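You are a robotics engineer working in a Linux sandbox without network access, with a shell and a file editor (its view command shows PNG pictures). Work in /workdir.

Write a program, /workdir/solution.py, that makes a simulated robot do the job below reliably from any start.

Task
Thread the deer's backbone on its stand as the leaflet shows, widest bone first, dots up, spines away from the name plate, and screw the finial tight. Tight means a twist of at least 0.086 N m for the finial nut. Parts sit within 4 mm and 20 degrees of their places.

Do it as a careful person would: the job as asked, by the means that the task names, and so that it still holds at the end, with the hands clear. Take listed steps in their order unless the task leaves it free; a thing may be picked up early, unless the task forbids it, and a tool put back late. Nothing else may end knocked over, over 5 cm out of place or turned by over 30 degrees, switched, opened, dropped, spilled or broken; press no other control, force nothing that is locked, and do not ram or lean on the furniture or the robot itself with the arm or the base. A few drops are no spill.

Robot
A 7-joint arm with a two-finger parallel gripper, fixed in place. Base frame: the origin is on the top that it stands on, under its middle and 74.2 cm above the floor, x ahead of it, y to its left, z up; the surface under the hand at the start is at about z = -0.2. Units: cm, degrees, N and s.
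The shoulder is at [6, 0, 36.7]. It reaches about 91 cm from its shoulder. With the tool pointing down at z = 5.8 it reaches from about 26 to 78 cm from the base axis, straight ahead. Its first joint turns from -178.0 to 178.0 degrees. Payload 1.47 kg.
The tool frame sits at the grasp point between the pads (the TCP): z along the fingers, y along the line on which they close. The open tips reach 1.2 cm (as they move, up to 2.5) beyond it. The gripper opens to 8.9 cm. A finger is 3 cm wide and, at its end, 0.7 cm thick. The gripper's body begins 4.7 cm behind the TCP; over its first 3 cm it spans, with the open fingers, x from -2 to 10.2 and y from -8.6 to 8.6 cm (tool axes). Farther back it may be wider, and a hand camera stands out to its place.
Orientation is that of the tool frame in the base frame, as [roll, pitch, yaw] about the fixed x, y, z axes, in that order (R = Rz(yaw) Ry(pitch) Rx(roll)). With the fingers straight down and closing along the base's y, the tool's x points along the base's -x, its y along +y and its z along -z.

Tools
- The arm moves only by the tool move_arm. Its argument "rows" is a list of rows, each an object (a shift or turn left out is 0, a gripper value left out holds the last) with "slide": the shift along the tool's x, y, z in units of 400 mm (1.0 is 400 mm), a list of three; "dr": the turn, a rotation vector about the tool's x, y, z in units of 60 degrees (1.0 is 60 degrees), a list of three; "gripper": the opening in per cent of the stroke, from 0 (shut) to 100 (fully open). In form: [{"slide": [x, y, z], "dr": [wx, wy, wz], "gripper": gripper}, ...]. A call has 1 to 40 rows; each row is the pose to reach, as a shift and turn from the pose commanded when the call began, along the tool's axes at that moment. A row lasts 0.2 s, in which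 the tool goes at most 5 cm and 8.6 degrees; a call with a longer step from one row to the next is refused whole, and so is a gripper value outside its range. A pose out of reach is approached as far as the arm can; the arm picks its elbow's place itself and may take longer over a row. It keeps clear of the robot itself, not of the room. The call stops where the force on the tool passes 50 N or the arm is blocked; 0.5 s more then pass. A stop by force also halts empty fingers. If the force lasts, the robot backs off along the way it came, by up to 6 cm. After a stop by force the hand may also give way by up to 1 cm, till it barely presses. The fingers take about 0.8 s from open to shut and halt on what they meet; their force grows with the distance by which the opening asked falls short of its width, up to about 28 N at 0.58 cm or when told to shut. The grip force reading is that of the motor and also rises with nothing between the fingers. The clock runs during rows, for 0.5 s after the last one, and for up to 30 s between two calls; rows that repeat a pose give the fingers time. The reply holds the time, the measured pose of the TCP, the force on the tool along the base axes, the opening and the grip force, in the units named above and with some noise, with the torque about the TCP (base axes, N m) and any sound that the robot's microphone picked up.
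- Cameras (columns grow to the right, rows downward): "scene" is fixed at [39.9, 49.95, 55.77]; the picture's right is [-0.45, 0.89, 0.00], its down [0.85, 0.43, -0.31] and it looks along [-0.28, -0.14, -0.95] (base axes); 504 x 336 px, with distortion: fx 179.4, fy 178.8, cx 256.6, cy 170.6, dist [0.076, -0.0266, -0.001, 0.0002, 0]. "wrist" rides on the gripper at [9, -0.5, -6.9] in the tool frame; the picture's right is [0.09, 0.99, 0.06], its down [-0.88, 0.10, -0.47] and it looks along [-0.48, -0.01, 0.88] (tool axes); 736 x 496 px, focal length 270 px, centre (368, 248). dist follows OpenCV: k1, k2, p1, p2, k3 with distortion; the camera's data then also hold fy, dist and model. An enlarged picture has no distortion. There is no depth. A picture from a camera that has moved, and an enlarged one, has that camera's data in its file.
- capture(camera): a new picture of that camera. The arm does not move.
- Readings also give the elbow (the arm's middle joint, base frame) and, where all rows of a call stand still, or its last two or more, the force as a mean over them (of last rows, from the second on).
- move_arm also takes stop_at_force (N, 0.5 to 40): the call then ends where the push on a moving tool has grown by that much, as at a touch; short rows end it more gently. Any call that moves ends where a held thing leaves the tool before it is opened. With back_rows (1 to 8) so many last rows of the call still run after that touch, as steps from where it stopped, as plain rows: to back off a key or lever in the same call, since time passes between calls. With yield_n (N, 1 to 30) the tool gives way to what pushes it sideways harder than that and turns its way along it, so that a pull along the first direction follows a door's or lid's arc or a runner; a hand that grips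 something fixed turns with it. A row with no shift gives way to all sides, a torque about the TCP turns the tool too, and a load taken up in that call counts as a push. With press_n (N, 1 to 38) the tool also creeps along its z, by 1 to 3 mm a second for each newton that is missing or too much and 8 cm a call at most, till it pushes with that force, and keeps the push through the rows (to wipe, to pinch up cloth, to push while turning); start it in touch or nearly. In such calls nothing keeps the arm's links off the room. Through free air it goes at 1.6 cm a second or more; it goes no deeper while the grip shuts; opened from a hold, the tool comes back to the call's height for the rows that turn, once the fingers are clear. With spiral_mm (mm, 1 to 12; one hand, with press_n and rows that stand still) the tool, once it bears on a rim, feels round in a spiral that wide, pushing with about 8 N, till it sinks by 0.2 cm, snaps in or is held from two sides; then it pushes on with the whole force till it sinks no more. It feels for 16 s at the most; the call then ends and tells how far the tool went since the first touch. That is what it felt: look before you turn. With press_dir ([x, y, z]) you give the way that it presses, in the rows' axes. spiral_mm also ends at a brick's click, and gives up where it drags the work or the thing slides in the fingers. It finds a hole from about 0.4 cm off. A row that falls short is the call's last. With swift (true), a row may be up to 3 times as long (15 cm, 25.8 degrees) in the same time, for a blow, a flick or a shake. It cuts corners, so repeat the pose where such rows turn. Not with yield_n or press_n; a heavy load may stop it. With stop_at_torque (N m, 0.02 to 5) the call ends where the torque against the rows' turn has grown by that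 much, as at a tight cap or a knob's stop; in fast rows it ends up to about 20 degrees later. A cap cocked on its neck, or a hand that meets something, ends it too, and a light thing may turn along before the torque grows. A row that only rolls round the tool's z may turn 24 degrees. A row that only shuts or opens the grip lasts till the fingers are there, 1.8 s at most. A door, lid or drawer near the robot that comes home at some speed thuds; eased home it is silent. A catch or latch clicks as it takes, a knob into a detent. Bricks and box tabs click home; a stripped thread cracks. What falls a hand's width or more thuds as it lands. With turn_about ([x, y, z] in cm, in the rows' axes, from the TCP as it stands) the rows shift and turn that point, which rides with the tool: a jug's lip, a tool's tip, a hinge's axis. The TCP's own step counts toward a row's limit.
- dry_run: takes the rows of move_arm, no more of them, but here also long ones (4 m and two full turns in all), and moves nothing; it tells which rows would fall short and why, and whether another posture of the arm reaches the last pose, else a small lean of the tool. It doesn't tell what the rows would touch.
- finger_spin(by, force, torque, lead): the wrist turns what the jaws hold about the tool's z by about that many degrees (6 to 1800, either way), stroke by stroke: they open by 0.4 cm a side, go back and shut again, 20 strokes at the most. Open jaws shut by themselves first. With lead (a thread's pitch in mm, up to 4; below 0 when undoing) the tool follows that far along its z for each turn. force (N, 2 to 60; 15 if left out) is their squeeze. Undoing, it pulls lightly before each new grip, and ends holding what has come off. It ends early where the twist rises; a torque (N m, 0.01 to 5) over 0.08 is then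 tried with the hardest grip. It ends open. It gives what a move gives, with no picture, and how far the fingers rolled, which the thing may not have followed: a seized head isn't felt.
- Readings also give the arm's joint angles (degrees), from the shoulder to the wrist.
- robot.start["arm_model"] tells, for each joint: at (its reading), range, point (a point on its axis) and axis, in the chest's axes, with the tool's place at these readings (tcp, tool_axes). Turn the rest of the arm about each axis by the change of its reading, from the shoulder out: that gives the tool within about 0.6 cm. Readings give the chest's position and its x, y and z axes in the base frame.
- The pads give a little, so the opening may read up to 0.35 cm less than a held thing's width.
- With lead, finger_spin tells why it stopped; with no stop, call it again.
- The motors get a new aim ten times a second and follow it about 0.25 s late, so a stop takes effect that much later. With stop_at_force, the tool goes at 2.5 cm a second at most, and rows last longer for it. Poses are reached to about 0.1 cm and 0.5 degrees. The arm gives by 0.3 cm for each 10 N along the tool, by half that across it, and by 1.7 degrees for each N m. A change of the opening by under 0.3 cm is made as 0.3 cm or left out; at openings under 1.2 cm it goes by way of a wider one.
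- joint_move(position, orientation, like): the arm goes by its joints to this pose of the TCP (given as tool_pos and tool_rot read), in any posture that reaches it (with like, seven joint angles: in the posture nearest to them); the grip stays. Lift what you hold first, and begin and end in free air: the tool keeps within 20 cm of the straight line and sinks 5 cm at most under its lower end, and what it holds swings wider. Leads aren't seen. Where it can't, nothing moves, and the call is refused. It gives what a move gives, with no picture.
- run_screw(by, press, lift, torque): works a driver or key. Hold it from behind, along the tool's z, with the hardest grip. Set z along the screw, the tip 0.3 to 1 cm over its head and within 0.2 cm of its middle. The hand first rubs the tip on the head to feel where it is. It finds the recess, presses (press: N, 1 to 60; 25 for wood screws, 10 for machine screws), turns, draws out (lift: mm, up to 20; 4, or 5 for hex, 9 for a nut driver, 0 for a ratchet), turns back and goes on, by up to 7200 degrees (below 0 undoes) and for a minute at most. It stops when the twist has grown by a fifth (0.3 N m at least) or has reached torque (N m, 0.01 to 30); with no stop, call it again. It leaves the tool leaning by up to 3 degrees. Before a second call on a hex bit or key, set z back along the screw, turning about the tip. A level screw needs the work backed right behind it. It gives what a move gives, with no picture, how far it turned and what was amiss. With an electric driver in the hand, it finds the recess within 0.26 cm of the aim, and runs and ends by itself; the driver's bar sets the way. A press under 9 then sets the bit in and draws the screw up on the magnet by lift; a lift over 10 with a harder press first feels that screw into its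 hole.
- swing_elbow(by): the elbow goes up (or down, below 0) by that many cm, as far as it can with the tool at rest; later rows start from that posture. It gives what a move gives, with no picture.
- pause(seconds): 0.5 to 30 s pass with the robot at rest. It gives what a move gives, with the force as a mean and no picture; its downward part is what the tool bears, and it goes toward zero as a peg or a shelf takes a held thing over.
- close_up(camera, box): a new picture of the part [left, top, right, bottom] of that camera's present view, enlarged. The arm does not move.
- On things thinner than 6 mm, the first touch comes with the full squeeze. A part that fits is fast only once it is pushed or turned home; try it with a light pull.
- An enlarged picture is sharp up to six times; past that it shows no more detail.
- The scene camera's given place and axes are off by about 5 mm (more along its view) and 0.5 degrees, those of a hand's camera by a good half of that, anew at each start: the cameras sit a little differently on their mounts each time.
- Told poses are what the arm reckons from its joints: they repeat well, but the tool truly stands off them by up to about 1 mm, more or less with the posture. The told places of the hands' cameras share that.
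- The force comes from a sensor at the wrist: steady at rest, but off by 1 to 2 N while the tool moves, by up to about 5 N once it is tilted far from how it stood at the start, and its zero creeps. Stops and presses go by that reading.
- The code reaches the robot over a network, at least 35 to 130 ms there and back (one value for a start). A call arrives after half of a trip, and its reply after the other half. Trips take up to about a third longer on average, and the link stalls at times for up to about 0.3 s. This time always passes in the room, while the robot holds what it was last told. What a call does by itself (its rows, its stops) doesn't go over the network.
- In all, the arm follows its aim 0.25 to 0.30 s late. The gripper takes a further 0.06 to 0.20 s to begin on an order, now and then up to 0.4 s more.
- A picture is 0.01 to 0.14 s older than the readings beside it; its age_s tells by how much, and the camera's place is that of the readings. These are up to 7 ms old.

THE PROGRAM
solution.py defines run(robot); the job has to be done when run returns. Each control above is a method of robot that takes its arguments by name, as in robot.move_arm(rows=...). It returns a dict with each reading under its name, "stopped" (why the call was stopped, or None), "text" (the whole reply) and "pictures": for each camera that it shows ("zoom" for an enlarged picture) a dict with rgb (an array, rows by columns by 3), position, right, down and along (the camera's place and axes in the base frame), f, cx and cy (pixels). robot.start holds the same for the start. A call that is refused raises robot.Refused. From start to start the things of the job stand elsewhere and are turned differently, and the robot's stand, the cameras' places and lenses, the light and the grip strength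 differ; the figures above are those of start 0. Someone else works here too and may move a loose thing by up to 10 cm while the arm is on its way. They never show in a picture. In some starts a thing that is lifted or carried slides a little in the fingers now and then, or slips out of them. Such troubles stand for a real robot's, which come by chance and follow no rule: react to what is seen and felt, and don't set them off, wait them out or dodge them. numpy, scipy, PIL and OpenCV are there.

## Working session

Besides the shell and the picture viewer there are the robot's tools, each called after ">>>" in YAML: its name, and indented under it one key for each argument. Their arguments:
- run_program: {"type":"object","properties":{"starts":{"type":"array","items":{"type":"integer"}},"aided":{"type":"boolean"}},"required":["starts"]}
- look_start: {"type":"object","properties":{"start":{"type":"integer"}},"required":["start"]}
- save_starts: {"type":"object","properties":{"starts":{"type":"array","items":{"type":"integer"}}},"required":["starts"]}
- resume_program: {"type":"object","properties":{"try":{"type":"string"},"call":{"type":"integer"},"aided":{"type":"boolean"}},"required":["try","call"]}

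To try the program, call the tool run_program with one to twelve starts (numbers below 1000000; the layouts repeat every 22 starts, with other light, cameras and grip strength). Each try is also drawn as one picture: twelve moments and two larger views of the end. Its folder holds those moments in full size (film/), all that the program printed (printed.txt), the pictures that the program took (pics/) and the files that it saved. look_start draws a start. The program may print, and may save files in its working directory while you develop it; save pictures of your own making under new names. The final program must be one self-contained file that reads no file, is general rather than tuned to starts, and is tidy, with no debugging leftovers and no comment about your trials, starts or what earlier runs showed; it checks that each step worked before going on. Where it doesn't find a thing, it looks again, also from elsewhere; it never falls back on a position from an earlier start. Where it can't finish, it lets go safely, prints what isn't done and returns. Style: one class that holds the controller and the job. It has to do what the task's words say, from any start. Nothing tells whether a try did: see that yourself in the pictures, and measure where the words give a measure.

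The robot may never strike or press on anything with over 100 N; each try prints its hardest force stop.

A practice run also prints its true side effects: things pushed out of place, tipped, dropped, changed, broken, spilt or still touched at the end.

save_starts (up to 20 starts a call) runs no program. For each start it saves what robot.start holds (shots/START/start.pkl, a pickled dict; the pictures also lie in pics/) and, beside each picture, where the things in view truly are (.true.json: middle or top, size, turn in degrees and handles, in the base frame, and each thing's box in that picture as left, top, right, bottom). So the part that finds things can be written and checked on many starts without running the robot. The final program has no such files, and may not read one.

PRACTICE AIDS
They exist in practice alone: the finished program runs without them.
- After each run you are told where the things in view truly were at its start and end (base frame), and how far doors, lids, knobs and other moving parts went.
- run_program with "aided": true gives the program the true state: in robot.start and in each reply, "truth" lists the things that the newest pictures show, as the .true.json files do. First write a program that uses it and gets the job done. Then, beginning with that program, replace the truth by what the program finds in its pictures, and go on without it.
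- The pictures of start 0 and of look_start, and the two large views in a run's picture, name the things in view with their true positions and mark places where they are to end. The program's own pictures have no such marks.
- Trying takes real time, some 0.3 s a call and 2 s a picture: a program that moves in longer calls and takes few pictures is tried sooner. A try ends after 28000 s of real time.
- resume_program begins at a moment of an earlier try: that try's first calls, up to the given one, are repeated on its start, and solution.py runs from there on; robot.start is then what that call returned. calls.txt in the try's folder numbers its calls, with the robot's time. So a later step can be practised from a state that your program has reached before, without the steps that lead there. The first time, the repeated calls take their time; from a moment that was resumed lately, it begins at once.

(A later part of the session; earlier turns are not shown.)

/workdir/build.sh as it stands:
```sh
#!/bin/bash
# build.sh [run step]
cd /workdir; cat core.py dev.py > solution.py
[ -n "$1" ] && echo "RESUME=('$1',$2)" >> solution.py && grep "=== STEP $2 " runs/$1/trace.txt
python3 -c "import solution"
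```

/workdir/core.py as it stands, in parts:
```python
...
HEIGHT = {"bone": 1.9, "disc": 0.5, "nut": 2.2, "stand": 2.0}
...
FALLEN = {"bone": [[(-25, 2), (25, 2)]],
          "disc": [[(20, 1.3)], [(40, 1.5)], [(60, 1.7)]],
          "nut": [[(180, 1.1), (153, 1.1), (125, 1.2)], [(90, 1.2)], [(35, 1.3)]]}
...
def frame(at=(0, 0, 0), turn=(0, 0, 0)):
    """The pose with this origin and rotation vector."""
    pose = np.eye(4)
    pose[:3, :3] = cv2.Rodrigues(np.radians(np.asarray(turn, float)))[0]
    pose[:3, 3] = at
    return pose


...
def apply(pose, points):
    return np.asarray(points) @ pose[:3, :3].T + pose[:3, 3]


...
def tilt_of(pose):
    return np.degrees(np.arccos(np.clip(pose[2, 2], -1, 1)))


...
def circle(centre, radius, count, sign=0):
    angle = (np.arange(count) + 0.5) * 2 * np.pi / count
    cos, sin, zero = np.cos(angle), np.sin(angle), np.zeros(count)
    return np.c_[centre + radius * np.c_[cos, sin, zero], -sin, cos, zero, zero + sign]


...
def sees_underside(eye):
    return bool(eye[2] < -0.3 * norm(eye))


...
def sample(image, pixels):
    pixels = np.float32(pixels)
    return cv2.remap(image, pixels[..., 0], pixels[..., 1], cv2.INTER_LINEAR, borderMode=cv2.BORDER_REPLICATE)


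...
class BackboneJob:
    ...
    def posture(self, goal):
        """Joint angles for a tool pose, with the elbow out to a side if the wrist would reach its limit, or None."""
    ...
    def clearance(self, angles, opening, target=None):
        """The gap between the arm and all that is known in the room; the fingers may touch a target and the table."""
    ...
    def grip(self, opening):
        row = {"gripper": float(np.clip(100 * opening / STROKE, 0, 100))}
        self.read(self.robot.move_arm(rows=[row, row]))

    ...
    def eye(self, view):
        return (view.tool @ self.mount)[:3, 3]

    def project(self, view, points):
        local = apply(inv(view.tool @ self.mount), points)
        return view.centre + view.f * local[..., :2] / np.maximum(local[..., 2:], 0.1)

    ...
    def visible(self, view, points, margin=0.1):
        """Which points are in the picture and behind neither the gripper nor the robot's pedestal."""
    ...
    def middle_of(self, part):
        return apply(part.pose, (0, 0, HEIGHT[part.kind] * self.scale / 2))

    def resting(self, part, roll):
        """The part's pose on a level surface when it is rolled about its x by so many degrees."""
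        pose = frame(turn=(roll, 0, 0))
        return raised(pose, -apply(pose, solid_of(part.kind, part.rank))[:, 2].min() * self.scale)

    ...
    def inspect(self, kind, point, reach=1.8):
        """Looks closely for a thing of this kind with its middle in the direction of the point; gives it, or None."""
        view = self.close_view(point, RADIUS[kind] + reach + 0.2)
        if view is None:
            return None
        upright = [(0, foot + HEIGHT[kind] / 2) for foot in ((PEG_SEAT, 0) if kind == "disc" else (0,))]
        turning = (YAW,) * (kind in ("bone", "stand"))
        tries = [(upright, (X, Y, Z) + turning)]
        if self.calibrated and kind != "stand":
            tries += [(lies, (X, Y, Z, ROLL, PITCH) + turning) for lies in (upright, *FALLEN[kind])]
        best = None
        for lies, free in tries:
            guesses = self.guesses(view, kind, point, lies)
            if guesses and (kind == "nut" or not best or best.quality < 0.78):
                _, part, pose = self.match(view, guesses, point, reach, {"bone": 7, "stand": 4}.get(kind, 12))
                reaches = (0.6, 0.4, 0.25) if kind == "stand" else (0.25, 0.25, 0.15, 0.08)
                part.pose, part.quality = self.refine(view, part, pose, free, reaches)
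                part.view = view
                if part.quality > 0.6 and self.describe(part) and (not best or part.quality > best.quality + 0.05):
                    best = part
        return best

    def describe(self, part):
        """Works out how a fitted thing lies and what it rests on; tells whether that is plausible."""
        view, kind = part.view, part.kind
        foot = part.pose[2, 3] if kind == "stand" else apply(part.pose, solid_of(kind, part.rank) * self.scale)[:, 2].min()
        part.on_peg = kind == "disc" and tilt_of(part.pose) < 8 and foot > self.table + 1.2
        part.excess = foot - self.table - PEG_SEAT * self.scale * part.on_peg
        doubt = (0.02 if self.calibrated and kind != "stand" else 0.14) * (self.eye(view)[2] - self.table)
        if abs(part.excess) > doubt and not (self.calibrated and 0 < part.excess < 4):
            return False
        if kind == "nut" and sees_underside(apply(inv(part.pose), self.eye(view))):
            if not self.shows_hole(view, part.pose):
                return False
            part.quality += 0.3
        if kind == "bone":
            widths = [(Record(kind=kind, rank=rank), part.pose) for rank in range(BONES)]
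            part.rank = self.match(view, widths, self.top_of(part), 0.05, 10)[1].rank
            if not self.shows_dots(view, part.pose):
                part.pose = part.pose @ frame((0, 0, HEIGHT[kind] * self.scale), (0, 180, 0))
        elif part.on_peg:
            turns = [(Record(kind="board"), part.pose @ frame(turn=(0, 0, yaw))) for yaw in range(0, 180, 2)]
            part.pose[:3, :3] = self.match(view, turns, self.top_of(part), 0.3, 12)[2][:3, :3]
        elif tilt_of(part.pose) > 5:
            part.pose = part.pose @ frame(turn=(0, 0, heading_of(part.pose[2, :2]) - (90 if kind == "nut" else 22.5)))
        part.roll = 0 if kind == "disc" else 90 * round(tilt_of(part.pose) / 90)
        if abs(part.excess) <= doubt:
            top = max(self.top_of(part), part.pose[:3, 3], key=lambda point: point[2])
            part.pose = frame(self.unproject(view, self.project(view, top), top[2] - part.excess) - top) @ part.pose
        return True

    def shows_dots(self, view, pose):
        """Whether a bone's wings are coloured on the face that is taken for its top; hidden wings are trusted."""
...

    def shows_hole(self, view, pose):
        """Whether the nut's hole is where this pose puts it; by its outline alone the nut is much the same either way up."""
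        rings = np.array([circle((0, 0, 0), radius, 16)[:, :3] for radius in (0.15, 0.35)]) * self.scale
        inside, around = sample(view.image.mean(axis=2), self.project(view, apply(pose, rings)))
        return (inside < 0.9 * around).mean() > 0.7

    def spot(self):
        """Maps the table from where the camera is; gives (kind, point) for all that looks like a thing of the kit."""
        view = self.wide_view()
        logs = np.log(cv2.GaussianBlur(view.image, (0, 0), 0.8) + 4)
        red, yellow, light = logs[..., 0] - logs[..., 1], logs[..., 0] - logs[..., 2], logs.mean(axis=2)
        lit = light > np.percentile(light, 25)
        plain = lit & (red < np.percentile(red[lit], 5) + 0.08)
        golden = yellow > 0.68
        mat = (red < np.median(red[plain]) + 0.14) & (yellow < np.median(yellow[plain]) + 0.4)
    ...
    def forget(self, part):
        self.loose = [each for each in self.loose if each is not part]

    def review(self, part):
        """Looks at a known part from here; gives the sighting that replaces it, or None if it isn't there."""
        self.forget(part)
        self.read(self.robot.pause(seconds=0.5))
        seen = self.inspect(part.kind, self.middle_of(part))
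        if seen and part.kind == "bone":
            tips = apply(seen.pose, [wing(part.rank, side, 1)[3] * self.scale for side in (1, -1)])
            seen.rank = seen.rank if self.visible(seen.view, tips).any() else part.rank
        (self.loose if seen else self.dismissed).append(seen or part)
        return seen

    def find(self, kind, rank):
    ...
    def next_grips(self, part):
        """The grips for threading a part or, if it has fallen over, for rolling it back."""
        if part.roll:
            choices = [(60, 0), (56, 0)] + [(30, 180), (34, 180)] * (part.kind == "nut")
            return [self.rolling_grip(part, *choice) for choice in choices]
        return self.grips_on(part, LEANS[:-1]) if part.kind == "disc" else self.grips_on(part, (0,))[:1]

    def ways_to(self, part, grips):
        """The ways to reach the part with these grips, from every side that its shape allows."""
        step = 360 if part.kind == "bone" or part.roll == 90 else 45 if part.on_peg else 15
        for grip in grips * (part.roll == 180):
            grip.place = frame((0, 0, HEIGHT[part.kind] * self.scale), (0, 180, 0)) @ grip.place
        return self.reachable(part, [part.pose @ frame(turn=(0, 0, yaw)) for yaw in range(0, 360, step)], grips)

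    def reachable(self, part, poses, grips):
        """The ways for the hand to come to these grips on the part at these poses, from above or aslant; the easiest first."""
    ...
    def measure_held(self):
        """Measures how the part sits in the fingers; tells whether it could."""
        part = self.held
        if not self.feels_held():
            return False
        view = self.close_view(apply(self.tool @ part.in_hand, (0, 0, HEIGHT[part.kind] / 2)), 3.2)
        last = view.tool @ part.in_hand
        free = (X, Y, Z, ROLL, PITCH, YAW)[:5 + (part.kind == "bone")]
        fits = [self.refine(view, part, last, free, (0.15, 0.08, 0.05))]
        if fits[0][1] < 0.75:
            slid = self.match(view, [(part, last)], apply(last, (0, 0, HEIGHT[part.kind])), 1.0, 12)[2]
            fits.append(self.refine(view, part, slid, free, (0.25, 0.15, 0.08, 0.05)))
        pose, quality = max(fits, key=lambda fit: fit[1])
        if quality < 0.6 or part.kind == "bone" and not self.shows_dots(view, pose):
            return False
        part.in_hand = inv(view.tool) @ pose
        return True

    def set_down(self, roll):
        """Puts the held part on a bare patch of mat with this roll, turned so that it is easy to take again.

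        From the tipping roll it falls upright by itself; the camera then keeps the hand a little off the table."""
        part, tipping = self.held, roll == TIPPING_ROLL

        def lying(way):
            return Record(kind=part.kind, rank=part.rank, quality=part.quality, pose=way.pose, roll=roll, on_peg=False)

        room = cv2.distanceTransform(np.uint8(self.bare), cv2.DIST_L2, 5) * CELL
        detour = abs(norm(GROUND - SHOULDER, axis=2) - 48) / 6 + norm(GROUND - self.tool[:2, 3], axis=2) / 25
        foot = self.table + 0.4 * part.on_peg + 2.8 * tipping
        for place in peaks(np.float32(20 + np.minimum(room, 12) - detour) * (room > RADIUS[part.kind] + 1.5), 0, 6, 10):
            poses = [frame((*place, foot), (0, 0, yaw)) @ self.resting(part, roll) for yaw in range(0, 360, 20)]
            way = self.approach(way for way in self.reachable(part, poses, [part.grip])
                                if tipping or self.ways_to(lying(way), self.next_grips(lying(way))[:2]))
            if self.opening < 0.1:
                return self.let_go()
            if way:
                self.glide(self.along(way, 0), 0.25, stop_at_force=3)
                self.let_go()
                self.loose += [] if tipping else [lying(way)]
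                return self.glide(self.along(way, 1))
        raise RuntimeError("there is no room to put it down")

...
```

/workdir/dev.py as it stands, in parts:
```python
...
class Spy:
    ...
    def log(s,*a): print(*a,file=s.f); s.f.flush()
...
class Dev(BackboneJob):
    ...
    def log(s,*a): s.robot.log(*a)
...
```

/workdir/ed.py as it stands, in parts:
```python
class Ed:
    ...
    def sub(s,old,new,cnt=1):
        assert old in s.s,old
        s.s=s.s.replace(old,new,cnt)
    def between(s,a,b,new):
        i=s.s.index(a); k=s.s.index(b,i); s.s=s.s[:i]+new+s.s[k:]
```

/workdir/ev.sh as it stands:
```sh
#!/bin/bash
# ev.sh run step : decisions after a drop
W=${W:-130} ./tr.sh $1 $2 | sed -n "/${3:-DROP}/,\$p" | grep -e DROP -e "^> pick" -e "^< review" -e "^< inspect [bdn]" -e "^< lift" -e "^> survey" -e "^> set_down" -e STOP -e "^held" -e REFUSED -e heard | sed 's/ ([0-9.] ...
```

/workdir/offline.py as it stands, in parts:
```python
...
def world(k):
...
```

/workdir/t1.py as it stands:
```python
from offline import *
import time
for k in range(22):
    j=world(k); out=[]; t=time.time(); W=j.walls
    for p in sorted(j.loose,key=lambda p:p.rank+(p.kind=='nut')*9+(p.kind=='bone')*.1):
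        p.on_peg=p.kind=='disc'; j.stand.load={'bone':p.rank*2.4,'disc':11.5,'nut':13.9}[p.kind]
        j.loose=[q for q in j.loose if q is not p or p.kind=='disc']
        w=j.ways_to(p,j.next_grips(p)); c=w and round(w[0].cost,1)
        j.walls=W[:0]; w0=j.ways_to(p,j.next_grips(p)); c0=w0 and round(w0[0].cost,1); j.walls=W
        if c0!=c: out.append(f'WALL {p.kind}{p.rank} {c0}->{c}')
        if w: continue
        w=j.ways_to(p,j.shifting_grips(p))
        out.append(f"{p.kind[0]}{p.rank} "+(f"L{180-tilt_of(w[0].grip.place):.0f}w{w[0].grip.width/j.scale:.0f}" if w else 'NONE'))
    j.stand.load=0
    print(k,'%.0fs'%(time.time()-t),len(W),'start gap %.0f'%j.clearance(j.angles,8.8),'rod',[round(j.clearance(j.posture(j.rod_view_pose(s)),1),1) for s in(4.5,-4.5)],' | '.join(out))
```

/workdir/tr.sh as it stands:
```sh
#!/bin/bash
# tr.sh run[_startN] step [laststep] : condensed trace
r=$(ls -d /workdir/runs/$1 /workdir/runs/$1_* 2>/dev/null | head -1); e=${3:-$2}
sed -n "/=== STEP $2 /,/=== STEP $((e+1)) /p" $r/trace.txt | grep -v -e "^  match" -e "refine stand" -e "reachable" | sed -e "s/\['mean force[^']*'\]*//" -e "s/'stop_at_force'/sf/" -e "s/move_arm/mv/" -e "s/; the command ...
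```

```bash
cd /workdir && cp core.py keep/core_v5.py && cat > e.py <<'E'
from ed import Ed
with Ed() as e:
    e.sub("for lies in (upright, *FALLEN[kind])]","for lies in (*FALLEN[kind], upright)]")
    e.sub('''            if guesses and (kind == "nut" or not best or best.quality < 0.78):''',
'''            upside_down = lies[0][0] == 180
            if guesses and (not best or best.quality < (0.88 if upside_down else 0.78)):''')
    e.sub('''        if kind == "nut" and sees_underside(apply(inv(part.pose), self.eye(view))):
            if not self.shows_hole(view, part.pose):
                return False
            part.quality += 0.3
''','''        if kind == "nut":
            from_below = sees_underside(apply(inv(part.pose), self.eye(view)))
            if not self.shows_brass(view, self.middle_of(part)) or from_below and not self.shows_hole(view, part.pose):
                return False
            unsteady = 3 < tilt_of(part.pose) < 75
            part.quality += 0.3 * from_below - 0.2 * unsteady
''')
    e.between('''    def shows_hole(self, view, pose):''','''    def spot(self):''','''    def shows_brass(self, view, point):
        logs = np.log(sample(view.image, self.project(view, circle(point, 0.6, 24)[None, :, :3])) + 4)
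        return np.median(logs[..., 0] - logs[..., 2]) > 0.5

    def shows_hole(self, view, pose):
        """Whether the nut's hole is where this pose puts it; by its outline alone the nut is much the same either way up."""
        rings = np.array([circle((0, 0, 0), radius, 16)[:, :3] for radius in (0.13, 0.33)]) * self.scale
        inside, around = sample(view.image.mean(axis=2), self.project(view, apply(pose, rings)))
        return np.median(inside - 0.53 * around) < 0

''')
E
python e.py; cat ed.py; sed -n '/def shows_dots/,/def spot/p' core.py; cat offline.py mc.py
```

```text
class Ed:
    def __init__(s,f='core.py'): s.f=f; s.s=open(f).read()
    def __enter__(s): return s
    def __exit__(s,t,*a):
        if t is None: open(s.f,'w').write(s.s)
    def sub(s,old,new,cnt=1):
        assert old in s.s,old
        s.s=s.s.replace(old,new,cnt)
    def between(s,a,b,new):
        i=s.s.index(a); k=s.s.index(b,i); s.s=s.s[:i]+new+s.s[k:]
    def shows_dots(self, view, pose):
        """Whether a bone's wings are coloured on the face that is taken for its top; hidden wings are trusted."""
        wings = np.array([(2.1, -0.25, 1.27), (-2.1, -0.25, 1.27)])
        sight = apply(inv(pose), self.eye(view)) / self.scale - wings
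        points = apply(pose, np.array([wings, [(1, 0, 1.9), (-1, 0, 1.9)]]) * self.scale)
        shown = self.visible(view, points).all(axis=0) & (norm((wings + sight * 0.63 / sight[:, 2:])[:, :2], axis=1) > 1.8)
        wing, face = np.log(sample(cv2.GaussianBlur(view.image, (0, 0), 1.5), self.project(view, points)) + 6)
        return not shown.any() or np.ptp(wing - face, axis=1)[shown].max() > 0.3

    def shows_brass(self, view, point):
        logs = np.log(sample(view.image, self.project(view, circle(point, 0.6, 24)[None, :, :3])) + 4)
        return np.median(logs[..., 0] - logs[..., 2]) > 0.5

    def shows_hole(self, view, pose):
        """Whether the nut's hole is where this pose puts it; by its outline alone the nut is much the same either way up."""
        rings = np.array([circle((0, 0, 0), radius, 16)[:, :3] for radius in (0.13, 0.33)]) * self.scale
        inside, around = sample(view.image.mean(axis=2), self.project(view, apply(pose, rings)))
        return np.median(inside - 0.53 * around) < 0

    def spot(self):
import pickle, numpy as np, importlib, core
from core import *
np.set_printoptions(precision=1,suppress=True,linewidth=200)
L=pickle.load(open('layouts.pkl','rb'))
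MATS=pickle.load(open('mats.pkl','rb'))
NAMES='red orange yellow green blue purple'.split()
class Fake:
    class Refused(Exception): pass
    def __init__(s,k): s.start=pickle.load(open(f'shots/{k}/start.pkl','rb'))
    def capture(s,camera): return s.start
def world(k):
    j=BackboneJob(Fake(k)); v=L[k]; v=list(v.values()) if isinstance(v,dict) else v
    st=[t for t in v if 'stand' in t['name']][0]; j.table=st['foot_top_z'][0]; j.scale=st['size'][2]/18
    j.stand=Record(kind='stand',rank=0,load=0,pose=frame((*st['centre'][:2],j.table),(0,0,st['yaw'])))
    for t in v:
        n=t['name']; c=np.array(t['centre'][:2])
        if 'leaflet' in n: j.leaf=t; j.leaflet=frame((*(c-toward(t['yaw']+90)*t['size'][1]/2),j.table),(0,0,t['yaw']))
        if 'board' in n: j.board=t
        if 'vertebra' in n:
            r=NAMES.index(n.split('-')[0]); p=Record(kind='bone',rank=r,pose=frame((*(c-toward(t['yaw']+90)*(1.4-.05*r)*j.scale),j.table),(0,0,t['yaw'])))
        elif 'felt' in n: p=Record(kind='disc',rank=0,pose=frame((*c,j.table+1.7*j.scale),(0,0,t['yaw'])))
        elif 'nut' in n: p=Record(kind='nut',rank=0,pose=frame((*c,j.table)))
        else: continue
        p.roll=0; p.on_peg=p.kind=='disc'; p.quality=1
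        if not any(apart(p.pose,q.pose)<2 for q in j.loose): j.loose.append(p)
    if k in MATS: j.mat=j.bare=MATS[k]; j.find_walls()
    return j
if __name__=='__main__':
    for k in range(22):
        j=world(k); o=j.stand.pose[:2,3]-SHOULDER
        j.held=Record(kind='bone',rank=0,in_hand=inv(hand_frame((0,3.05*j.scale+1.5,2.8),-90)))
        qs=[j.posture(p) for p in (j.rod_view_pose(4.5),j.rod_view_pose(-4.5),j.threading_pose(18.5),j.threading_pose(4))]
        print(k,'r %.0f swivel %.0f'%(norm(o),(heading_of(-j.stand.pose[:2,1])-heading_of(o)+180)%360-180),*[None if q is None else (q[[1,2,6]].round().astype(int).tolist(),round(j.clearance(q,1))) for q in qs])
    print(j.arm.limits)
from offline import *
import sys,time,os
from scipy.spatial import cKDTree
rng=np.random.default_rng(1)
mode=sys.argv[1]; N=int(sys.argv[2])
def free(j,p):
    s=apply(p.pose,solid_of(p.kind,p.rank)[::3]*j.scale)
    if box_distance(apply(inv(j.stand.pose),s)/j.scale,(-6.5,-5,-9),(6.5,5,9)).min()<.3: return False
    if j.leaflet is not None and box_distance(apply(inv(j.leaflet),s),(-22,-.5,-9),(22,21,29)).min()<.3: return False
    if box_distance(apply(inv(frame((*j.board['centre'][:2],0),(0,0,j.board['yaw']))),s),(-12.5,-2.5,-9),(12.5,2.5,9)).min()<.3: return False
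    t=cKDTree(s[:,:2])
    return all(q is p or q.kind=='disc' or apart(p.pose,q.pose)>12 or t.query(apply(q.pose,solid_of(q.kind,q.rank)[::3]*j.scale)[:,:2])[0].min()>.3 for q in j.loose)
direct=bad=tot=0; T=0
for k in range(22):
    j=world(k)
    if not hasattr(j,'board'): continue
    allp=list(j.loose); out=[]
    for _ in range(N):
        r=rng.integers(6); p=[q for q in allp if (q.kind,q.rank)==('bone',r)]
        if not p: continue
        p=Record(**p[0].__dict__); j.stand.load=2.4*r
        if len(sys.argv)>3: p.kind=sys.argv[3]; p.rank=0; p.on_peg=False
        j.loose=[q for q in allp if q.kind!='bone' or q.rank>r]+[p]; home=p.pose
        for _ in range(50):
            if mode=='move': p.pose=frame((*toward(rng.uniform(0,360))*rng.uniform(4,10),0))@home@frame(turn=(0,0,rng.uniform(-20,20)))
            else: p.pose=frame((*(j.stand.pose[:2,3]+toward(rng.uniform(0,360))*rng.uniform(6,16)),j.table),(0,0,rng.uniform(0,360)))
            if free(j,p): break
        else: continue
        p.roll=int(os.environ.get('ROLL',0)); p.pose=p.pose@j.resting(p,p.roll)
        t=time.time(); w=j.ways_to(p,j.next_grips(p)); direct+=bool(w); w=w or j.ways_to(p,j.shifting_grips(p)); tot+=1; T=max(T,time.time()-t)
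        if not w:
            bad+=1; l=apply(inv(j.stand.pose),p.pose[:3,3])[:2]; d=hasattr(j,'drags') and len(j.drags(p))
            out.append(f"r{r}@{p.pose[0,3]:.0f},{p.pose[1,3]:.0f}"+(f" st{l[0]:.0f},{l[1]:.0f}" if norm(l)<17 else f" R{norm(p.pose[:2,3]-SHOULDER):.0f}")+(' D' if d else ''))
    if out and os.environ.get('V'): print(k,' | '.join(out))
print(bad,tot,'direct',direct,'max time %.1f'%T)
```

```bash
cd /workdir && cat > e.py <<'E'
from ed import Ed
with Ed() as e:
    e.sub('''            if not self.shows_dots(view, part.pose):
                part.pose = part.pose @ frame((0, 0, HEIGHT[kind] * self.scale), (0, 180, 0))
''','''            if self.shows_dots(view, part.pose) is False:
                part.pose = part.pose @ self.flip(part)
''')
    e.sub('''on the face that is taken for its top; hidden wings are trusted."""''','''on the face that is taken for its top; None if they are hidden."""''')
    e.sub('''        return not shown.any() or np.ptp(wing - face, axis=1)[shown].max() > 0.3
''','''        return bool(np.ptp(wing - face, axis=1)[shown].max() > 0.3) if shown.any() else None
''')
    e.sub('''part.kind == "bone" and not self.shows_dots(view, pose):''','''part.kind == "bone" and self.shows_dots(view, pose) is False:''')
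    e.sub('''            seen.rank = seen.rank if self.visible(seen.view, tips).any() else part.rank
''','''            seen.rank = seen.rank if self.visible(seen.view, tips).any() else part.rank
            if part.roll > seen.roll and self.shows_dots(seen.view, seen.pose) is None:
                seen.pose, seen.roll = seen.pose @ self.flip(seen), part.roll
''')
    e.sub('''            grip.place = frame((0, 0, HEIGHT[part.kind] * self.scale), (0, 180, 0)) @ grip.place''','''            grip.place = self.flip(part) @ grip.place''')
    e.sub('''    def resting(self, part, roll):''','''    def flip(self, part):
        """The change of a part's frame that turns it over where it lies."""
        return frame((0, 0, HEIGHT[part.kind] * self.scale), (0, 180, 0))

    def resting(self, part, roll):''')
E
python e.py; cat > t14.py <<'E'
from offline import *
j=world(1); 
for rank in (0,5):
  p=[q for q in j.loose if (q.kind,q.rank)==('bone',rank)][0]; j.forget(p); p.roll=180; p.pose=frame((45,-30,j.table),(0,0,60))@j.resting(p,180)
  keep=j.loose; j.loose=[]
  w=j.ways_to(p,j.next_grips(p)); print('ways',len(w))
  g=j.next_grips(p)[0]; g.place=j.flip(p)@g.place; p.grip=g; p.in_hand=inv(g.place); j.held=p
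  for roll in (55,60,65,70,90):
    for foot in (0,1,2,2.8):
      res=[]
      for yaw in range(0,360,30):
        pose=frame((20,-45,j.table+foot),(0,0,yaw))@j.resting(p,roll); goal=pose@g.place; q=j.posture(goal)
        res.append('  -  ' if q is None else '%4.1f%s'%(j.clearance(q,g.opening,p),'*' if j.reachable(p,[pose],[g]) else ' '))
      print(rank,roll,foot,'gz %.2f'%goal[2,2],*res)
  j.held=None; j.loose=keep
E
python t14.py; W=170 ./ev.sh 025_start11 9 fetch | tail -5; grep -n "set_down" runs/025_start*/trace.txt | grep -v "<" | awk '{print $1,$4}' | grep " 55"
```

```text
ways 0
0 55 0 gz -0.42   -   -2.4    -   -2.4  -2.4    -     -     -     -   -2.4  -2.4  -2.4 
0 55 1 gz -0.42   -   -1.4    -   -1.4  -1.4    -     -     -     -   -1.4  -1.4  -1.4 
0 55 2 gz -0.42   -   -0.5    -   -0.4  -0.4  -0.4    -     -     -   -0.4  -0.4  -0.4 
0 55 2.8 gz -0.42   -   -0.4    -    0.4   0.4   0.4    -     -     -    0.4   0.4   0.4 
0 60 0 gz -0.50   -   -1.1    -   -1.1  -1.1  -1.1    -     -   -1.1  -1.1  -1.1  -1.1 
0 60 1 gz -0.50   -   -0.1    -   -0.1  -0.1  -0.1    -     -   -0.1  -0.1  -0.1  -0.1 
0 60 2 gz -0.50   -    0.8*   -    0.9*  0.9*  0.9*   -     -    0.9*  0.9*  0.9*  0.9*
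0 60 2.8 gz -0.50   -    0.9*   -    1.7*  1.7*  1.7*   -     -    1.7*  1.7*  1.7*  1.7*
0 65 0 gz -0.57   -     -     -    0.2   0.2   0.2    -     -    0.2   0.2   0.2    -  
0 65 1 gz -0.57   -     -     -    1.2*  1.2*  1.2*   -     -    1.2*  1.2*  1.2*  1.2*
0 65 2 gz -0.57   -    2.2*   -    2.2*  2.2*  2.2*   -     -    2.2*  2.2*  2.2*  2.2*
0 65 2.8 gz -0.57   -    3.0*   -    3.0*  3.0*  3.0*   -     -    3.0*  3.0*  3.0*  3.0*
0 70 0 gz -0.64   -     -     -    1.5*  1.5*  1.5*  1.5*  1.5*  1.5*  1.5*  1.5*   -  
0 70 1 gz -0.64   -     -     -    2.5*  2.5*  2.5*  2.5*  2.5*  2.5*  2.5*  2.5*   -  
0 70 2 gz -0.64   -     -     -    3.5*  3.5*  3.5*  3.5*  3.5*  3.5*  3.5*  3.5*  3.5*
0 70 2.8 gz -0.64   -     -     -    4.3*  4.3*  4.3*  4.3*  4.3*  4.3*  4.3*  4.3*  4.3*
0 90 0 gz -0.87  6.4*  6.4*  6.4*  6.4*  6.4*  6.4*  6.4*  6.4*  6.4*  6.4*  6.4*  6.4*
0 90 1 gz -0.87  7.4*  7.4*  7.4*  7.4*  7.4*  7.4*  7.4*  7.4*  7.4*  7.4*  7.4*  7.4*
0 90 2 gz -0.87  8.4*  8.4*  8.4*  8.4*  8.4*  8.4*  8.4*  8.4*  8.4*  8.4*  8.4*  8.4*
0 90 2.8 gz -0.87  9.2*  9.2*  9.2*  9.2*  9.2*  9.2*  9.2*  9.2*  9.2*  9.2*  9.2*  9.2*
ways 0
5 55 0 gz -0.42   -   -2.4    -   -2.4  -2.4    -     -     -     -   -2.4  -2.4  -2.4 
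5 55 1 gz -0.42   -   -1.4    -   -1.4  -1.4    -     -     -     -   -1.4  -1.4  -1.4 
5 55 2 gz -0.42   -   -0.5    -   -0.4  -0.4  -0.4    -     -     -   -0.4  -0.4  -0.4 
5 55 2.8 gz -0.42   -   -0.4    -    0.4   0.4   0.4    -     -     -    0.4   0.4   0.4 
5 60 0 gz -0.50   -   -1.1    -   -1.1  -1.1  -1.1    -     -   -1.1  -1.1  -1.1  -1.1 
5 60 1 gz -0.50   -   -0.1    -   -0.1  -0.1  -0.1    -     -   -0.1  -0.1  -0.1  -0.1 
5 60 2 gz -0.50   -    0.8*   -    0.9*  0.9*  0.9*   -     -    0.9*  0.9*  0.9*  0.9*
5 60 2.8 gz -0.50   -    0.9*   -    1.7*  1.7*  1.7*   -     -    1.7*  1.7*  1.7*  1.7*
5 65 0 gz -0.57   -     -     -    0.2   0.2   0.2    -     -    0.2   0.2   0.2    -  
5 65 1 gz -0.57   -     -     -    1.2*  1.2*  1.2*   -     -    1.2*  1.2*  1.2*  1.2*
5 65 2 gz -0.57   -    2.2*   -    2.2*  2.2*  2.2*   -     -    2.2*  2.2*  2.2*  2.2*
5 65 2.8 gz -0.57   -    3.0*   -    3.0*  3.0*  3.0*   -     -    3.0*  3.0*  3.0*  3.0*
5 70 0 gz -0.64   -     -     -    1.5*  1.5*  1.5*  1.5*  1.5*  1.5*  1.5*  1.5*   -  
5 70 1 gz -0.64   -     -     -    2.5*  2.5*  2.5*  2.5*  2.5*  2.5*  2.5*  2.5*   -  
5 70 2 gz -0.64   -     -     -    3.5*  3.5*  3.5*  3.5*  3.5*  3.5*  3.5*  3.5*  3.5*
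5 70 2.8 gz -0.64   -     -     -    4.3*  4.3*  4.3*  4.3*  4.3*  4.3*  4.3*  4.3*  4.3*
5 90 0 gz -0.87  6.3*  6.3*  6.3*  6.3*  6.3*  6.3*  6.3*  6.3*  6.3*  6.3*  6.3*  6.3*
5 90 1 gz -0.87  7.3*  7.3*  7.3*  7.3*  7.3*  7.3*  7.3*  7.3*  7.3*  7.3*  7.3*  7.3*
5 90 2 gz -0.87  8.3*  8.3*  8.3*  8.3*  8.3*  8.3*  8.3*  8.3*  8.3*  8.3*  8.3*  8.3*
5 90 2.8 gz -0.87  9.1*  9.1*  9.1*  9.1*  9.1*  9.1*  9.1*  9.1*  9.1*  9.1*  9.1*  9.1*
```

```bash
cd /workdir && sed -i 's/2\.8 \* tipping/3.3 * tipping/' core.py && ./build.sh && tail -3 solution.py && python t1.py 2>&1 | tail -24 | cut -c1-150; cat sm.sh ev.sh tr.sh
```

```text
    try: drill(Dev(spy),np.random.default_rng(int(abs(robot.start['tool_pos'][0])*100))) if DRILL else Dev(spy).run()
    except Exception: print(traceback.format_exc()[-900:])
    print('real %.0f s'%(time.time()-t))
0 2s 14 start gap 9 rod [np.float64(6.6), np.float64(6.6)] b1 L26w0 | b2 L18w6 | b3 L10w0 | b4 L26w6
1 4s 20 start gap 15 rod [np.float64(6.6), np.float64(6.6)] b3 L0w0 | b4 L26w3 | n0 L18w2
2 2s 19 start gap 11 rod [np.float64(6.6), np.float64(6.6)] b2 L18w6 | b4 L42w6
3 3s 16 start gap 5 rod [np.float64(6.6), np.float64(6.6)] b1 L34w6 | b4 L10w6
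4 2s 21 start gap 12 rod [np.float64(6.6), np.float64(6.6)] b4 L18w3
5 5s 19 start gap 4 rod [np.float64(6.6), np.float64(6.6)] b4 L26w0 | n0 L26w2
6 3s 12 start gap 12 rod [np.float64(6.6), np.float64(6.6)] b1 L10w6 | b3 L10w6 | n0 L26w2
7 1s 17 start gap 15 rod [np.float64(6.0), np.float64(6.6)] 
8 3s 17 start gap 16 rod [np.float64(6.6), np.float64(6.6)] 
9 2s 9 start gap 12 rod [np.float64(6.6), np.float64(6.6)] b4 L26w6 | b5 L0w6
10 3s 18 start gap 8 rod [np.float64(6.6), np.float64(6.6)] b4 L34w6
11 3s 14 start gap 10 rod [np.float64(6.6), np.float64(6.6)] b0 L18w0 | b2 L10w0 | n0 L10w2
12 2s 19 start gap 11 rod [np.float64(1.3), np.float64(6.6)] b2 L26w0 | b5 L18w0
13 5s 14 start gap 14 rod [np.float64(6.6), np.float64(6.6)] b2 L34w6
14 2s 16 start gap 13 rod [np.float64(6.6), np.float64(6.6)] b1 L18w0
15 2s 18 start gap 8 rod [np.float64(6.6), np.float64(6.6)] b1 L18w0
16 2s 11 start gap 12 rod [np.float64(6.6), np.float64(6.6)] b0 L0w6 | b2 L10w6 | b4 L26w3
17 1s 11 start gap 9 rod [np.float64(6.6), np.float64(6.6)] b1 L18w0
18 2s 21 start gap 8 rod [np.float64(6.6), np.float64(6.6)] b3 L0w0 | b4 L26w0
19 4s 21 start gap 7 rod [np.float64(6.6), np.float64(6.6)] b1 L26w6 | b4 L18w3
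20 2s 14 start gap 10 rod [np.float64(6.6), np.float64(6.6)] b0 L10w6
21 2s 20 start gap 17 rod [np.float64(6.6), np.float64(6.6)] 
#!/bin/bash
# sm.sh RUNNO : the unusual events of each try
for d in /workdir/runs/$1*; do echo "## $(basename $d)"; awk '/^=== STEP/{s=$3} /DROP|STOP|heard|REFUSED|held False|^< (line_up|lead_bone|lead_disc|is_seated|pick|locate_rod|survey|tighten|start_finial) False|^> set_down|^> survey|^> shake/{l=$0; sub(/; the commanded.*/,"",l); sub(/\{.position.*\}/,"",l); sub(/the force on the tool changed.*/,"force",l); sub(/\[.mean force[^\]]*\]./,"",l); sub(/ \([0-9.]*s\)/,"",l); gsub(/ +/," ",l); print s": "substr(l,1,200)}' $d/trace.txt | uniq -c | sed 's/^ *1 //' | head -${N:-25}; done
#!/bin/bash
# ev.sh run step : decisions after a drop
W=${W:-130} ./tr.sh $1 $2 | sed -n "/${3:-DROP}/,\$p" | grep -e DROP -e "^> pick" -e "^< review" -e "^< inspect [bdn]" -e "^< lift" -e "^> survey" -e "^> set_down" -e STOP -e "^held" -e REFUSED -e heard | sed 's/ ([0-9.]*s)//' | uniq | head -${N:-30}
#!/bin/bash
# tr.sh run[_startN] step [laststep] : condensed trace
r=$(ls -d /workdir/runs/$1 /workdir/runs/$1_* 2>/dev/null | head -1); e=${3:-$2}
sed -n "/=== STEP $2 /,/=== STEP $((e+1)) /p" $r/trace.txt | grep -v -e "^  match" -e "refine stand" -e "reachable" | sed -e "s/\['mean force[^']*'\]*//" -e "s/'stop_at_force'/sf/" -e "s/move_arm/mv/" -e "s/; the commanded pose.*//" -e 's/ tilt 0.0//' | cut -c1-${W:-170}
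```

>>> run_program:
  starts: [116,117,118,119,120,121]

```text
start 116: the program ran to its end; ended at 744 s after 455 calls; force stops 0; side effects: none; picture: runs/026_start116/film.png
truly, at the start (base frame, cm): red-dotted vertebra middle [20.7, 65.9, 0.8], turned -76.0 degrees; felt disc middle [40.4, 30.7, 1.7], turned -91.0 degrees; orange-dotted vertebra middle [31.9, 70.1, 0.8], turned -98.0 degrees; felt disc middle [40.3, 25.9, 1.7], turned -91.0 degrees; yellow-dotted vertebra middle [32.5, 59.6, 0.8], turned 50.0 degrees; felt disc middle [40.2, 21.1, 1.7], turned -91.0 degrees; green-dotted vertebra middle [26.6, 8.1, 0.8], turned 24.0 degrees; felt disc middle [40.2, 16.3, 1.7], turned -91.0 degrees; blue-dotted vertebra middle [26.3, 21.3, 0.8], turned -22.0 degrees; felt disc middle [40.1, 11.5, 1.7], turned -91.0 degrees; purple-dotted vertebra middle [15.1, 32.0, 0.8], turned 82.0 degrees; finial nut middle [19.1, 11.3, 0.9], turned 71.0 degrees; backbone leaflet middle [55.3, 41.0, 13.3], turned -90.0 degrees; disc board middle [40.2, 21.1, 1.1], turned -91.0 degrees; backbone stand middle [28.8, 44.6, 8.2], turned -77.0 degrees
truly, at the end (base frame, cm): red-dotted vertebra middle [30.1, 44.9, 3.5], turned -77.0 degrees; orange-dotted vertebra middle [30.1, 44.9, 5.8], turned -77.0 degrees; yellow-dotted vertebra middle [30.0, 44.9, 8.0], turned -77.0 degrees; felt disc middle [28.8, 44.6, 9.1], turned 1.0 degrees; green-dotted vertebra middle [30.0, 44.9, 10.2], turned -77.0 degrees; blue-dotted vertebra middle [29.9, 44.9, 12.4], turned -77.0 degrees; purple-dotted vertebra middle [29.8, 44.9, 14.6], turned -77.0 degrees; finial nut middle [28.8, 44.6, 16.5], turned 24.0 degrees; backbone leaflet middle [55.3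, 41.0, 13.3], turned -90.0 degrees; backbone stand middle [28.8, 44.6, 8.2], turned -77.0 degrees; disc board middle [40.2, 21.1, 1.1], turned -91.0 degrees
The backbone is threaded and the finial is tight.
real 1569 s

start 117: the program ran to its end; ended at 726 s after 461 calls; force stops 0; side effects: none; picture: runs/026_start117/film.png
truly, at the start (base frame, cm): red-dotted vertebra middle [19.9, -20.8, 0.4], turned 174.0 degrees; felt disc middle [51.7, -1.4, 1.3], turned -57.0 degrees; orange-dotted vertebra middle [42.5, 8.1, 0.4], turned -33.0 degrees; felt disc middle [54.3, -5.5, 1.3], turned -57.0 degrees; yellow-dotted vertebra middle [54.8, -29.8, 0.4], turned -75.0 degrees; felt disc middle [57.0, -9.5, 1.3], turned -57.0 degrees; green-dotted vertebra middle [33.3, 12.5, 0.4], turned 151.0 degrees; felt disc middle [59.7, -13.6, 1.3], turned -57.0 degrees; blue-dotted vertebra middle [19.4, 29.8, 0.4], turned -118.0 degrees; felt disc middle [62.4, -17.7, 1.3], turned -57.0 degrees; purple-dotted vertebra middle [23.7, 14.7, 0.4], turned 22.0 degrees; finial nut middle [68.9, -9.5, 0.6], turned -90.0 degrees; backbone leaflet middle [54.9, 17.9, 13.8], turned -46.0 degrees; backbone stand middle [34.1, -3.4, 7.9], turned -32.0 degrees
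truly, at the end (base frame, cm): red-dotted vertebra middle [34.9, -2.2, 3.2], turned -33.0 degrees; orange-dotted vertebra middle [34.8, -2.2, 5.5], turned -33.0 degrees; yellow-dotted vertebra middle [34.8, -2.3, 7.7], turned -33.0 degrees; green-dotted vertebra middle [34.8, -2.3, 9.9], turned -35.0 degrees; blue-dotted vertebra middle [34.8, -2.4, 12.2], turned -37.0 degrees; felt disc middle [34.1, -3.4, 13.3], turned -102.0 degrees; purple-dotted vertebra middle [34.8, -2.5, 14.4], turned -41.0 degrees; finial nut middle [34.1, -3.3, 16.3], turned -37.0 degrees; backbone stand middle [34.1, -3.3, 7.9], turned -31.0 degrees; backbone leaflet middle [54.9, 17.9, 13.8], turned -46.0 degrees; disc board middle [57.0, -9.5, 0.7], turned -57.0 degrees
The backbone is threaded and the finial is tight.
real 1772 s

start 118: the program ran to its end; ended at 677 s after 414 calls; force stops 0; side effects: none; picture: runs/026_start118/film.png
truly, at the start (base frame, cm): red-dotted vertebra middle [34.7, -13.1, 0.0], turned -8.0 degrees; felt disc middle [65.9, -10.1, 1.0], turned -30.0 degrees; orange-dotted vertebra middle [32.7, 12.0, 0.0], turned 0.0 degrees; felt disc middle [70.3, -12.7, 1.0], turned -30.0 degrees; yellow-dotted vertebra middle [62.4, -21.3, 0.0], turned -31.0 degrees; felt disc middle [74.7, -15.2, 1.0], turned -30.0 degrees; green-dotted vertebra middle [46.9, 12.7, 0.0], turned -84.0 degrees; felt disc middle [79.1, -17.7, 1.0], turned -30.0 degrees; blue-dotted vertebra middle [59.9, 0.9, 0.0], turned 108.0 degrees; felt disc middle [83.5, -20.2, 1.0], turned -30.0 degrees; purple-dotted vertebra middle [52.8, -27.0, 0.0], turned 71.0 degrees; finial nut middle [56.3, -15.6, 0.2], turned 96.0 degrees; backbone stand middle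 [49.3, -6.9, 7.9], turned 7.0 degrees; backbone leaflet middle [71.9, 14.3, 12.7], turned -40.0 degrees
truly, at the end (base frame, cm): red-dotted vertebra middle [49.1, -5.5, 3.0], turned 7.0 degrees; orange-dotted vertebra middle [49.1, -5.5, 5.3], turned 7.0 degrees; yellow-dotted vertebra middle [49.1, -5.6, 7.6], turned 7.0 degrees; green-dotted vertebra middle [49.1, -5.7, 10.0], turned 7.0 degrees; blue-dotted vertebra middle [49.1, -5.7, 12.3], turned 7.0 degrees; purple-dotted vertebra middle [49.1, -5.8, 14.6], turned 7.0 degrees; finial nut middle [49.2, -6.9, 16.6], turned -140.0 degrees; backbone stand middle [49.2, -6.9, 7.9], turned 7.0 degrees; backbone leaflet middle [71.9, 14.3, 12.7], turned -40.0 degrees; disc board middle [74.7, -15.2, 0.4], turned -30.0 degrees
The backbone is threaded and the finial is tight.
real 1662 s

start 119: the program ran to its end; ended at 960 s after 558 calls; force stops 0; side effects: none; picture: runs/026_start119/film.png
truly, at the start (base frame, cm): red-dotted vertebra middle [36.2, 61.6, 0.4], turned 77.0 degrees; felt disc middle [41.8, 33.3, 1.3], turned -87.0 degrees; orange-dotted vertebra middle [29.3, 26.4, 0.4], turned -40.0 degrees; felt disc middle [42.1, 28.4, 1.3], turned -87.0 degrees; yellow-dotted vertebra middle [47.5, 57.7, 0.4], turned 90.0 degrees; felt disc middle [42.4, 23.6, 1.3], turned -87.0 degrees; green-dotted vertebra middle [20.2, 35.5, 0.4], turned 90.0 degrees; felt disc middle [42.6, 18.7, 1.3], turned -87.0 degrees; blue-dotted vertebra middle [41.8, 72.2, 0.4], turned 59.0 degrees; felt disc middle [42.9, 13.8, 1.3], turned -87.0 degrees; purple-dotted vertebra middle [31.1, 6.2, 0.4], turned 117.0 degrees; finial nut middle [48.4, 44.0, 0.5], turned -73.0 degrees
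truly, at the end (base frame, cm): red-dotted vertebra middle [34.5, 45.3, 3.2], turned -84.0 degrees; orange-dotted vertebra middle [34.4, 45.2, 5.5], turned -90.0 degrees; yellow-dotted vertebra middle [34.4, 45.2, 7.7], turned -90.0 degrees; green-dotted vertebra middle [34.3, 45.1, 10.0], turned -90.0 degrees; blue-dotted vertebra middle [34.2, 45.1, 12.2], turned -90.0 degrees; purple-dotted vertebra middle [34.2, 45.1, 14.5], turned -92.0 degrees; finial nut middle [33.1, 45.1, 16.4], turned 101.0 degrees; backbone stand middle [33.1, 45.1, 8.0], turned -93.0 degrees; backbone leaflet middle [61.7, 43.9, 12.9], turned -98.0 degrees; disc board middle [42.4, 23.6, 0.7], turned -87.0 degrees
The backbone is threaded and the finial is tight.
real 2037 s

start 120: the program ran to its end; ended at 903 s after 585 calls; force stops 0; side effects: none; picture: runs/026_start120/film.png
truly, at the start (base frame, cm): red-dotted vertebra middle [40.6, 10.9, 0.8], turned -149.0 degrees; felt disc middle [65.4, -11.8, 1.8], turned -58.0 degrees; orange-dotted vertebra middle [37.6, -30.2, 0.8], turned 102.0 degrees; felt disc middle [68.1, -16.2, 1.8], turned -58.0 degrees; yellow-dotted vertebra middle [25.9, 21.7, 0.8], turned -31.0 degrees; felt disc middle [70.8, -20.5, 1.8], turned -58.0 degrees; green-dotted vertebra middle [31.9, -4.8, 0.8], turned -156.0 degrees; felt disc middle [73.5, -24.9, 1.8], turned -58.0 degrees; blue-dotted vertebra middle [18.6, 6.9, 0.8], turned -170.0 degrees; felt disc middle [76.2, -29.2, 1.8], turned -58.0 degrees; purple-dotted vertebra middle [56.2, -37.0, 0.8], turned 72.0 degrees; finial nut middle [52.1, 7.1, 1.0], turned -61.0 degrees; backbone stand middle [48.9, -2.5, 8.7], turned -37.0 degrees; disc board middle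 [70.8, -20.5, 1.1], turned -58.0 degrees; backbone leaflet middle [71.4, 14.0, 13.6], turned -42.0 degrees
truly, at the end (base frame, cm): red-dotted vertebra middle [49.8, -1.4, 3.7], turned -36.0 degrees; orange-dotted vertebra middle [49.7, -1.5, 6.1], turned -37.0 degrees; yellow-dotted vertebra middle [49.7, -1.5, 8.5], turned -37.0 degrees; green-dotted vertebra middle [49.7, -1.5, 10.8], turned -37.0 degrees; felt disc middle [48.8, -2.7, 12.0], turned -131.0 degrees; blue-dotted vertebra middle [49.6, -1.6, 13.2], turned -37.0 degrees; felt disc middle [48.9, -2.6, 14.3], turned 39.0 degrees; purple-dotted vertebra middle [49.6, -1.7, 15.5], turned -37.0 degrees; finial nut middle [48.9, -2.5, 17.5], turned 148.0 degrees; backbone leaflet middle [71.4, 14.0, 13.6], turned -42.0 degrees; backbone stand middle [48.9, -2.5, 8.7], turned -37.0 degrees; disc board middle [71.7, -18.4, 1.1], turned -49.0 degrees
The backbone is threaded and the finial is tight.
real 1742 s

start 121: the program ran to its end; ended at 754 s after 469 calls; force stops 0; side effects: none; picture: runs/026_start121/film.png
truly, at the start (base frame, cm): red-dotted vertebra middle [24.7, 6.7, 0.7], turned 132.0 degrees; felt disc middle [52.7, -12.2, 1.7], turned -41.0 degrees; orange-dotted vertebra middle [35.2, -29.6, 0.7], turned 118.0 degrees; felt disc middle [56.5, -15.6, 1.7], turned -41.0 degrees; yellow-dotted vertebra middle [60.7, -51.3, 0.7], turned 66.0 degrees; felt disc middle [60.3, -19.0, 1.7], turned -41.0 degrees; green-dotted vertebra middle [39.6, -39.0, 0.7], turned -33.0 degrees; felt disc middle [64.2, -22.3, 1.7], turned -41.0 degrees; blue-dotted vertebra middle [44.9, -2.4, 0.7], turned 31.0 degrees; felt disc middle [68.0, -25.7, 1.7], turned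 -41.0 degrees; purple-dotted vertebra middle [21.4, -14.3, 0.7], turned -29.0 degrees; finial nut middle [75.1, -28.0, 0.8], turned -32.0 degrees; backbone leaflet middle [60.1, 6.9, 13.0], turned -48.0 degrees; backbone stand middle [41.6, -15.5, 8.6], turned -43.0 degrees; disc board middle [60.3, -19.0, 1.0], turned -41.0 degrees
truly, at the end (base frame, cm): red-dotted vertebra middle [42.6, -14.4, 3.6], turned -43.0 degrees; orange-dotted vertebra middle [42.5, -14.4, 6.0], turned -43.0 degrees; yellow-dotted vertebra middle [42.5, -14.5, 8.4], turned -43.0 degrees; green-dotted vertebra middle [42.5, -14.6, 10.7], turned -43.0 degrees; blue-dotted vertebra middle [42.4, -14.6, 13.1], turned -43.0 degrees; felt disc middle [41.6, -15.5, 14.3], turned -22.0 degrees; purple-dotted vertebra middle [42.3, -14.7, 15.4], turned -43.0 degrees; finial nut middle [41.6, -15.5, 17.4], turned -178.0 degrees; backbone stand middle [41.6, -15.5, 8.6], turned -43.0 degrees; backbone leaflet middle [60.1, 6.9, 13.0], turned -48.0 degrees; disc board middle [60.3, -19.0, 1.0], turned -41.0 degrees
The backbone is threaded and the finial is tight.
real 1708 s
```

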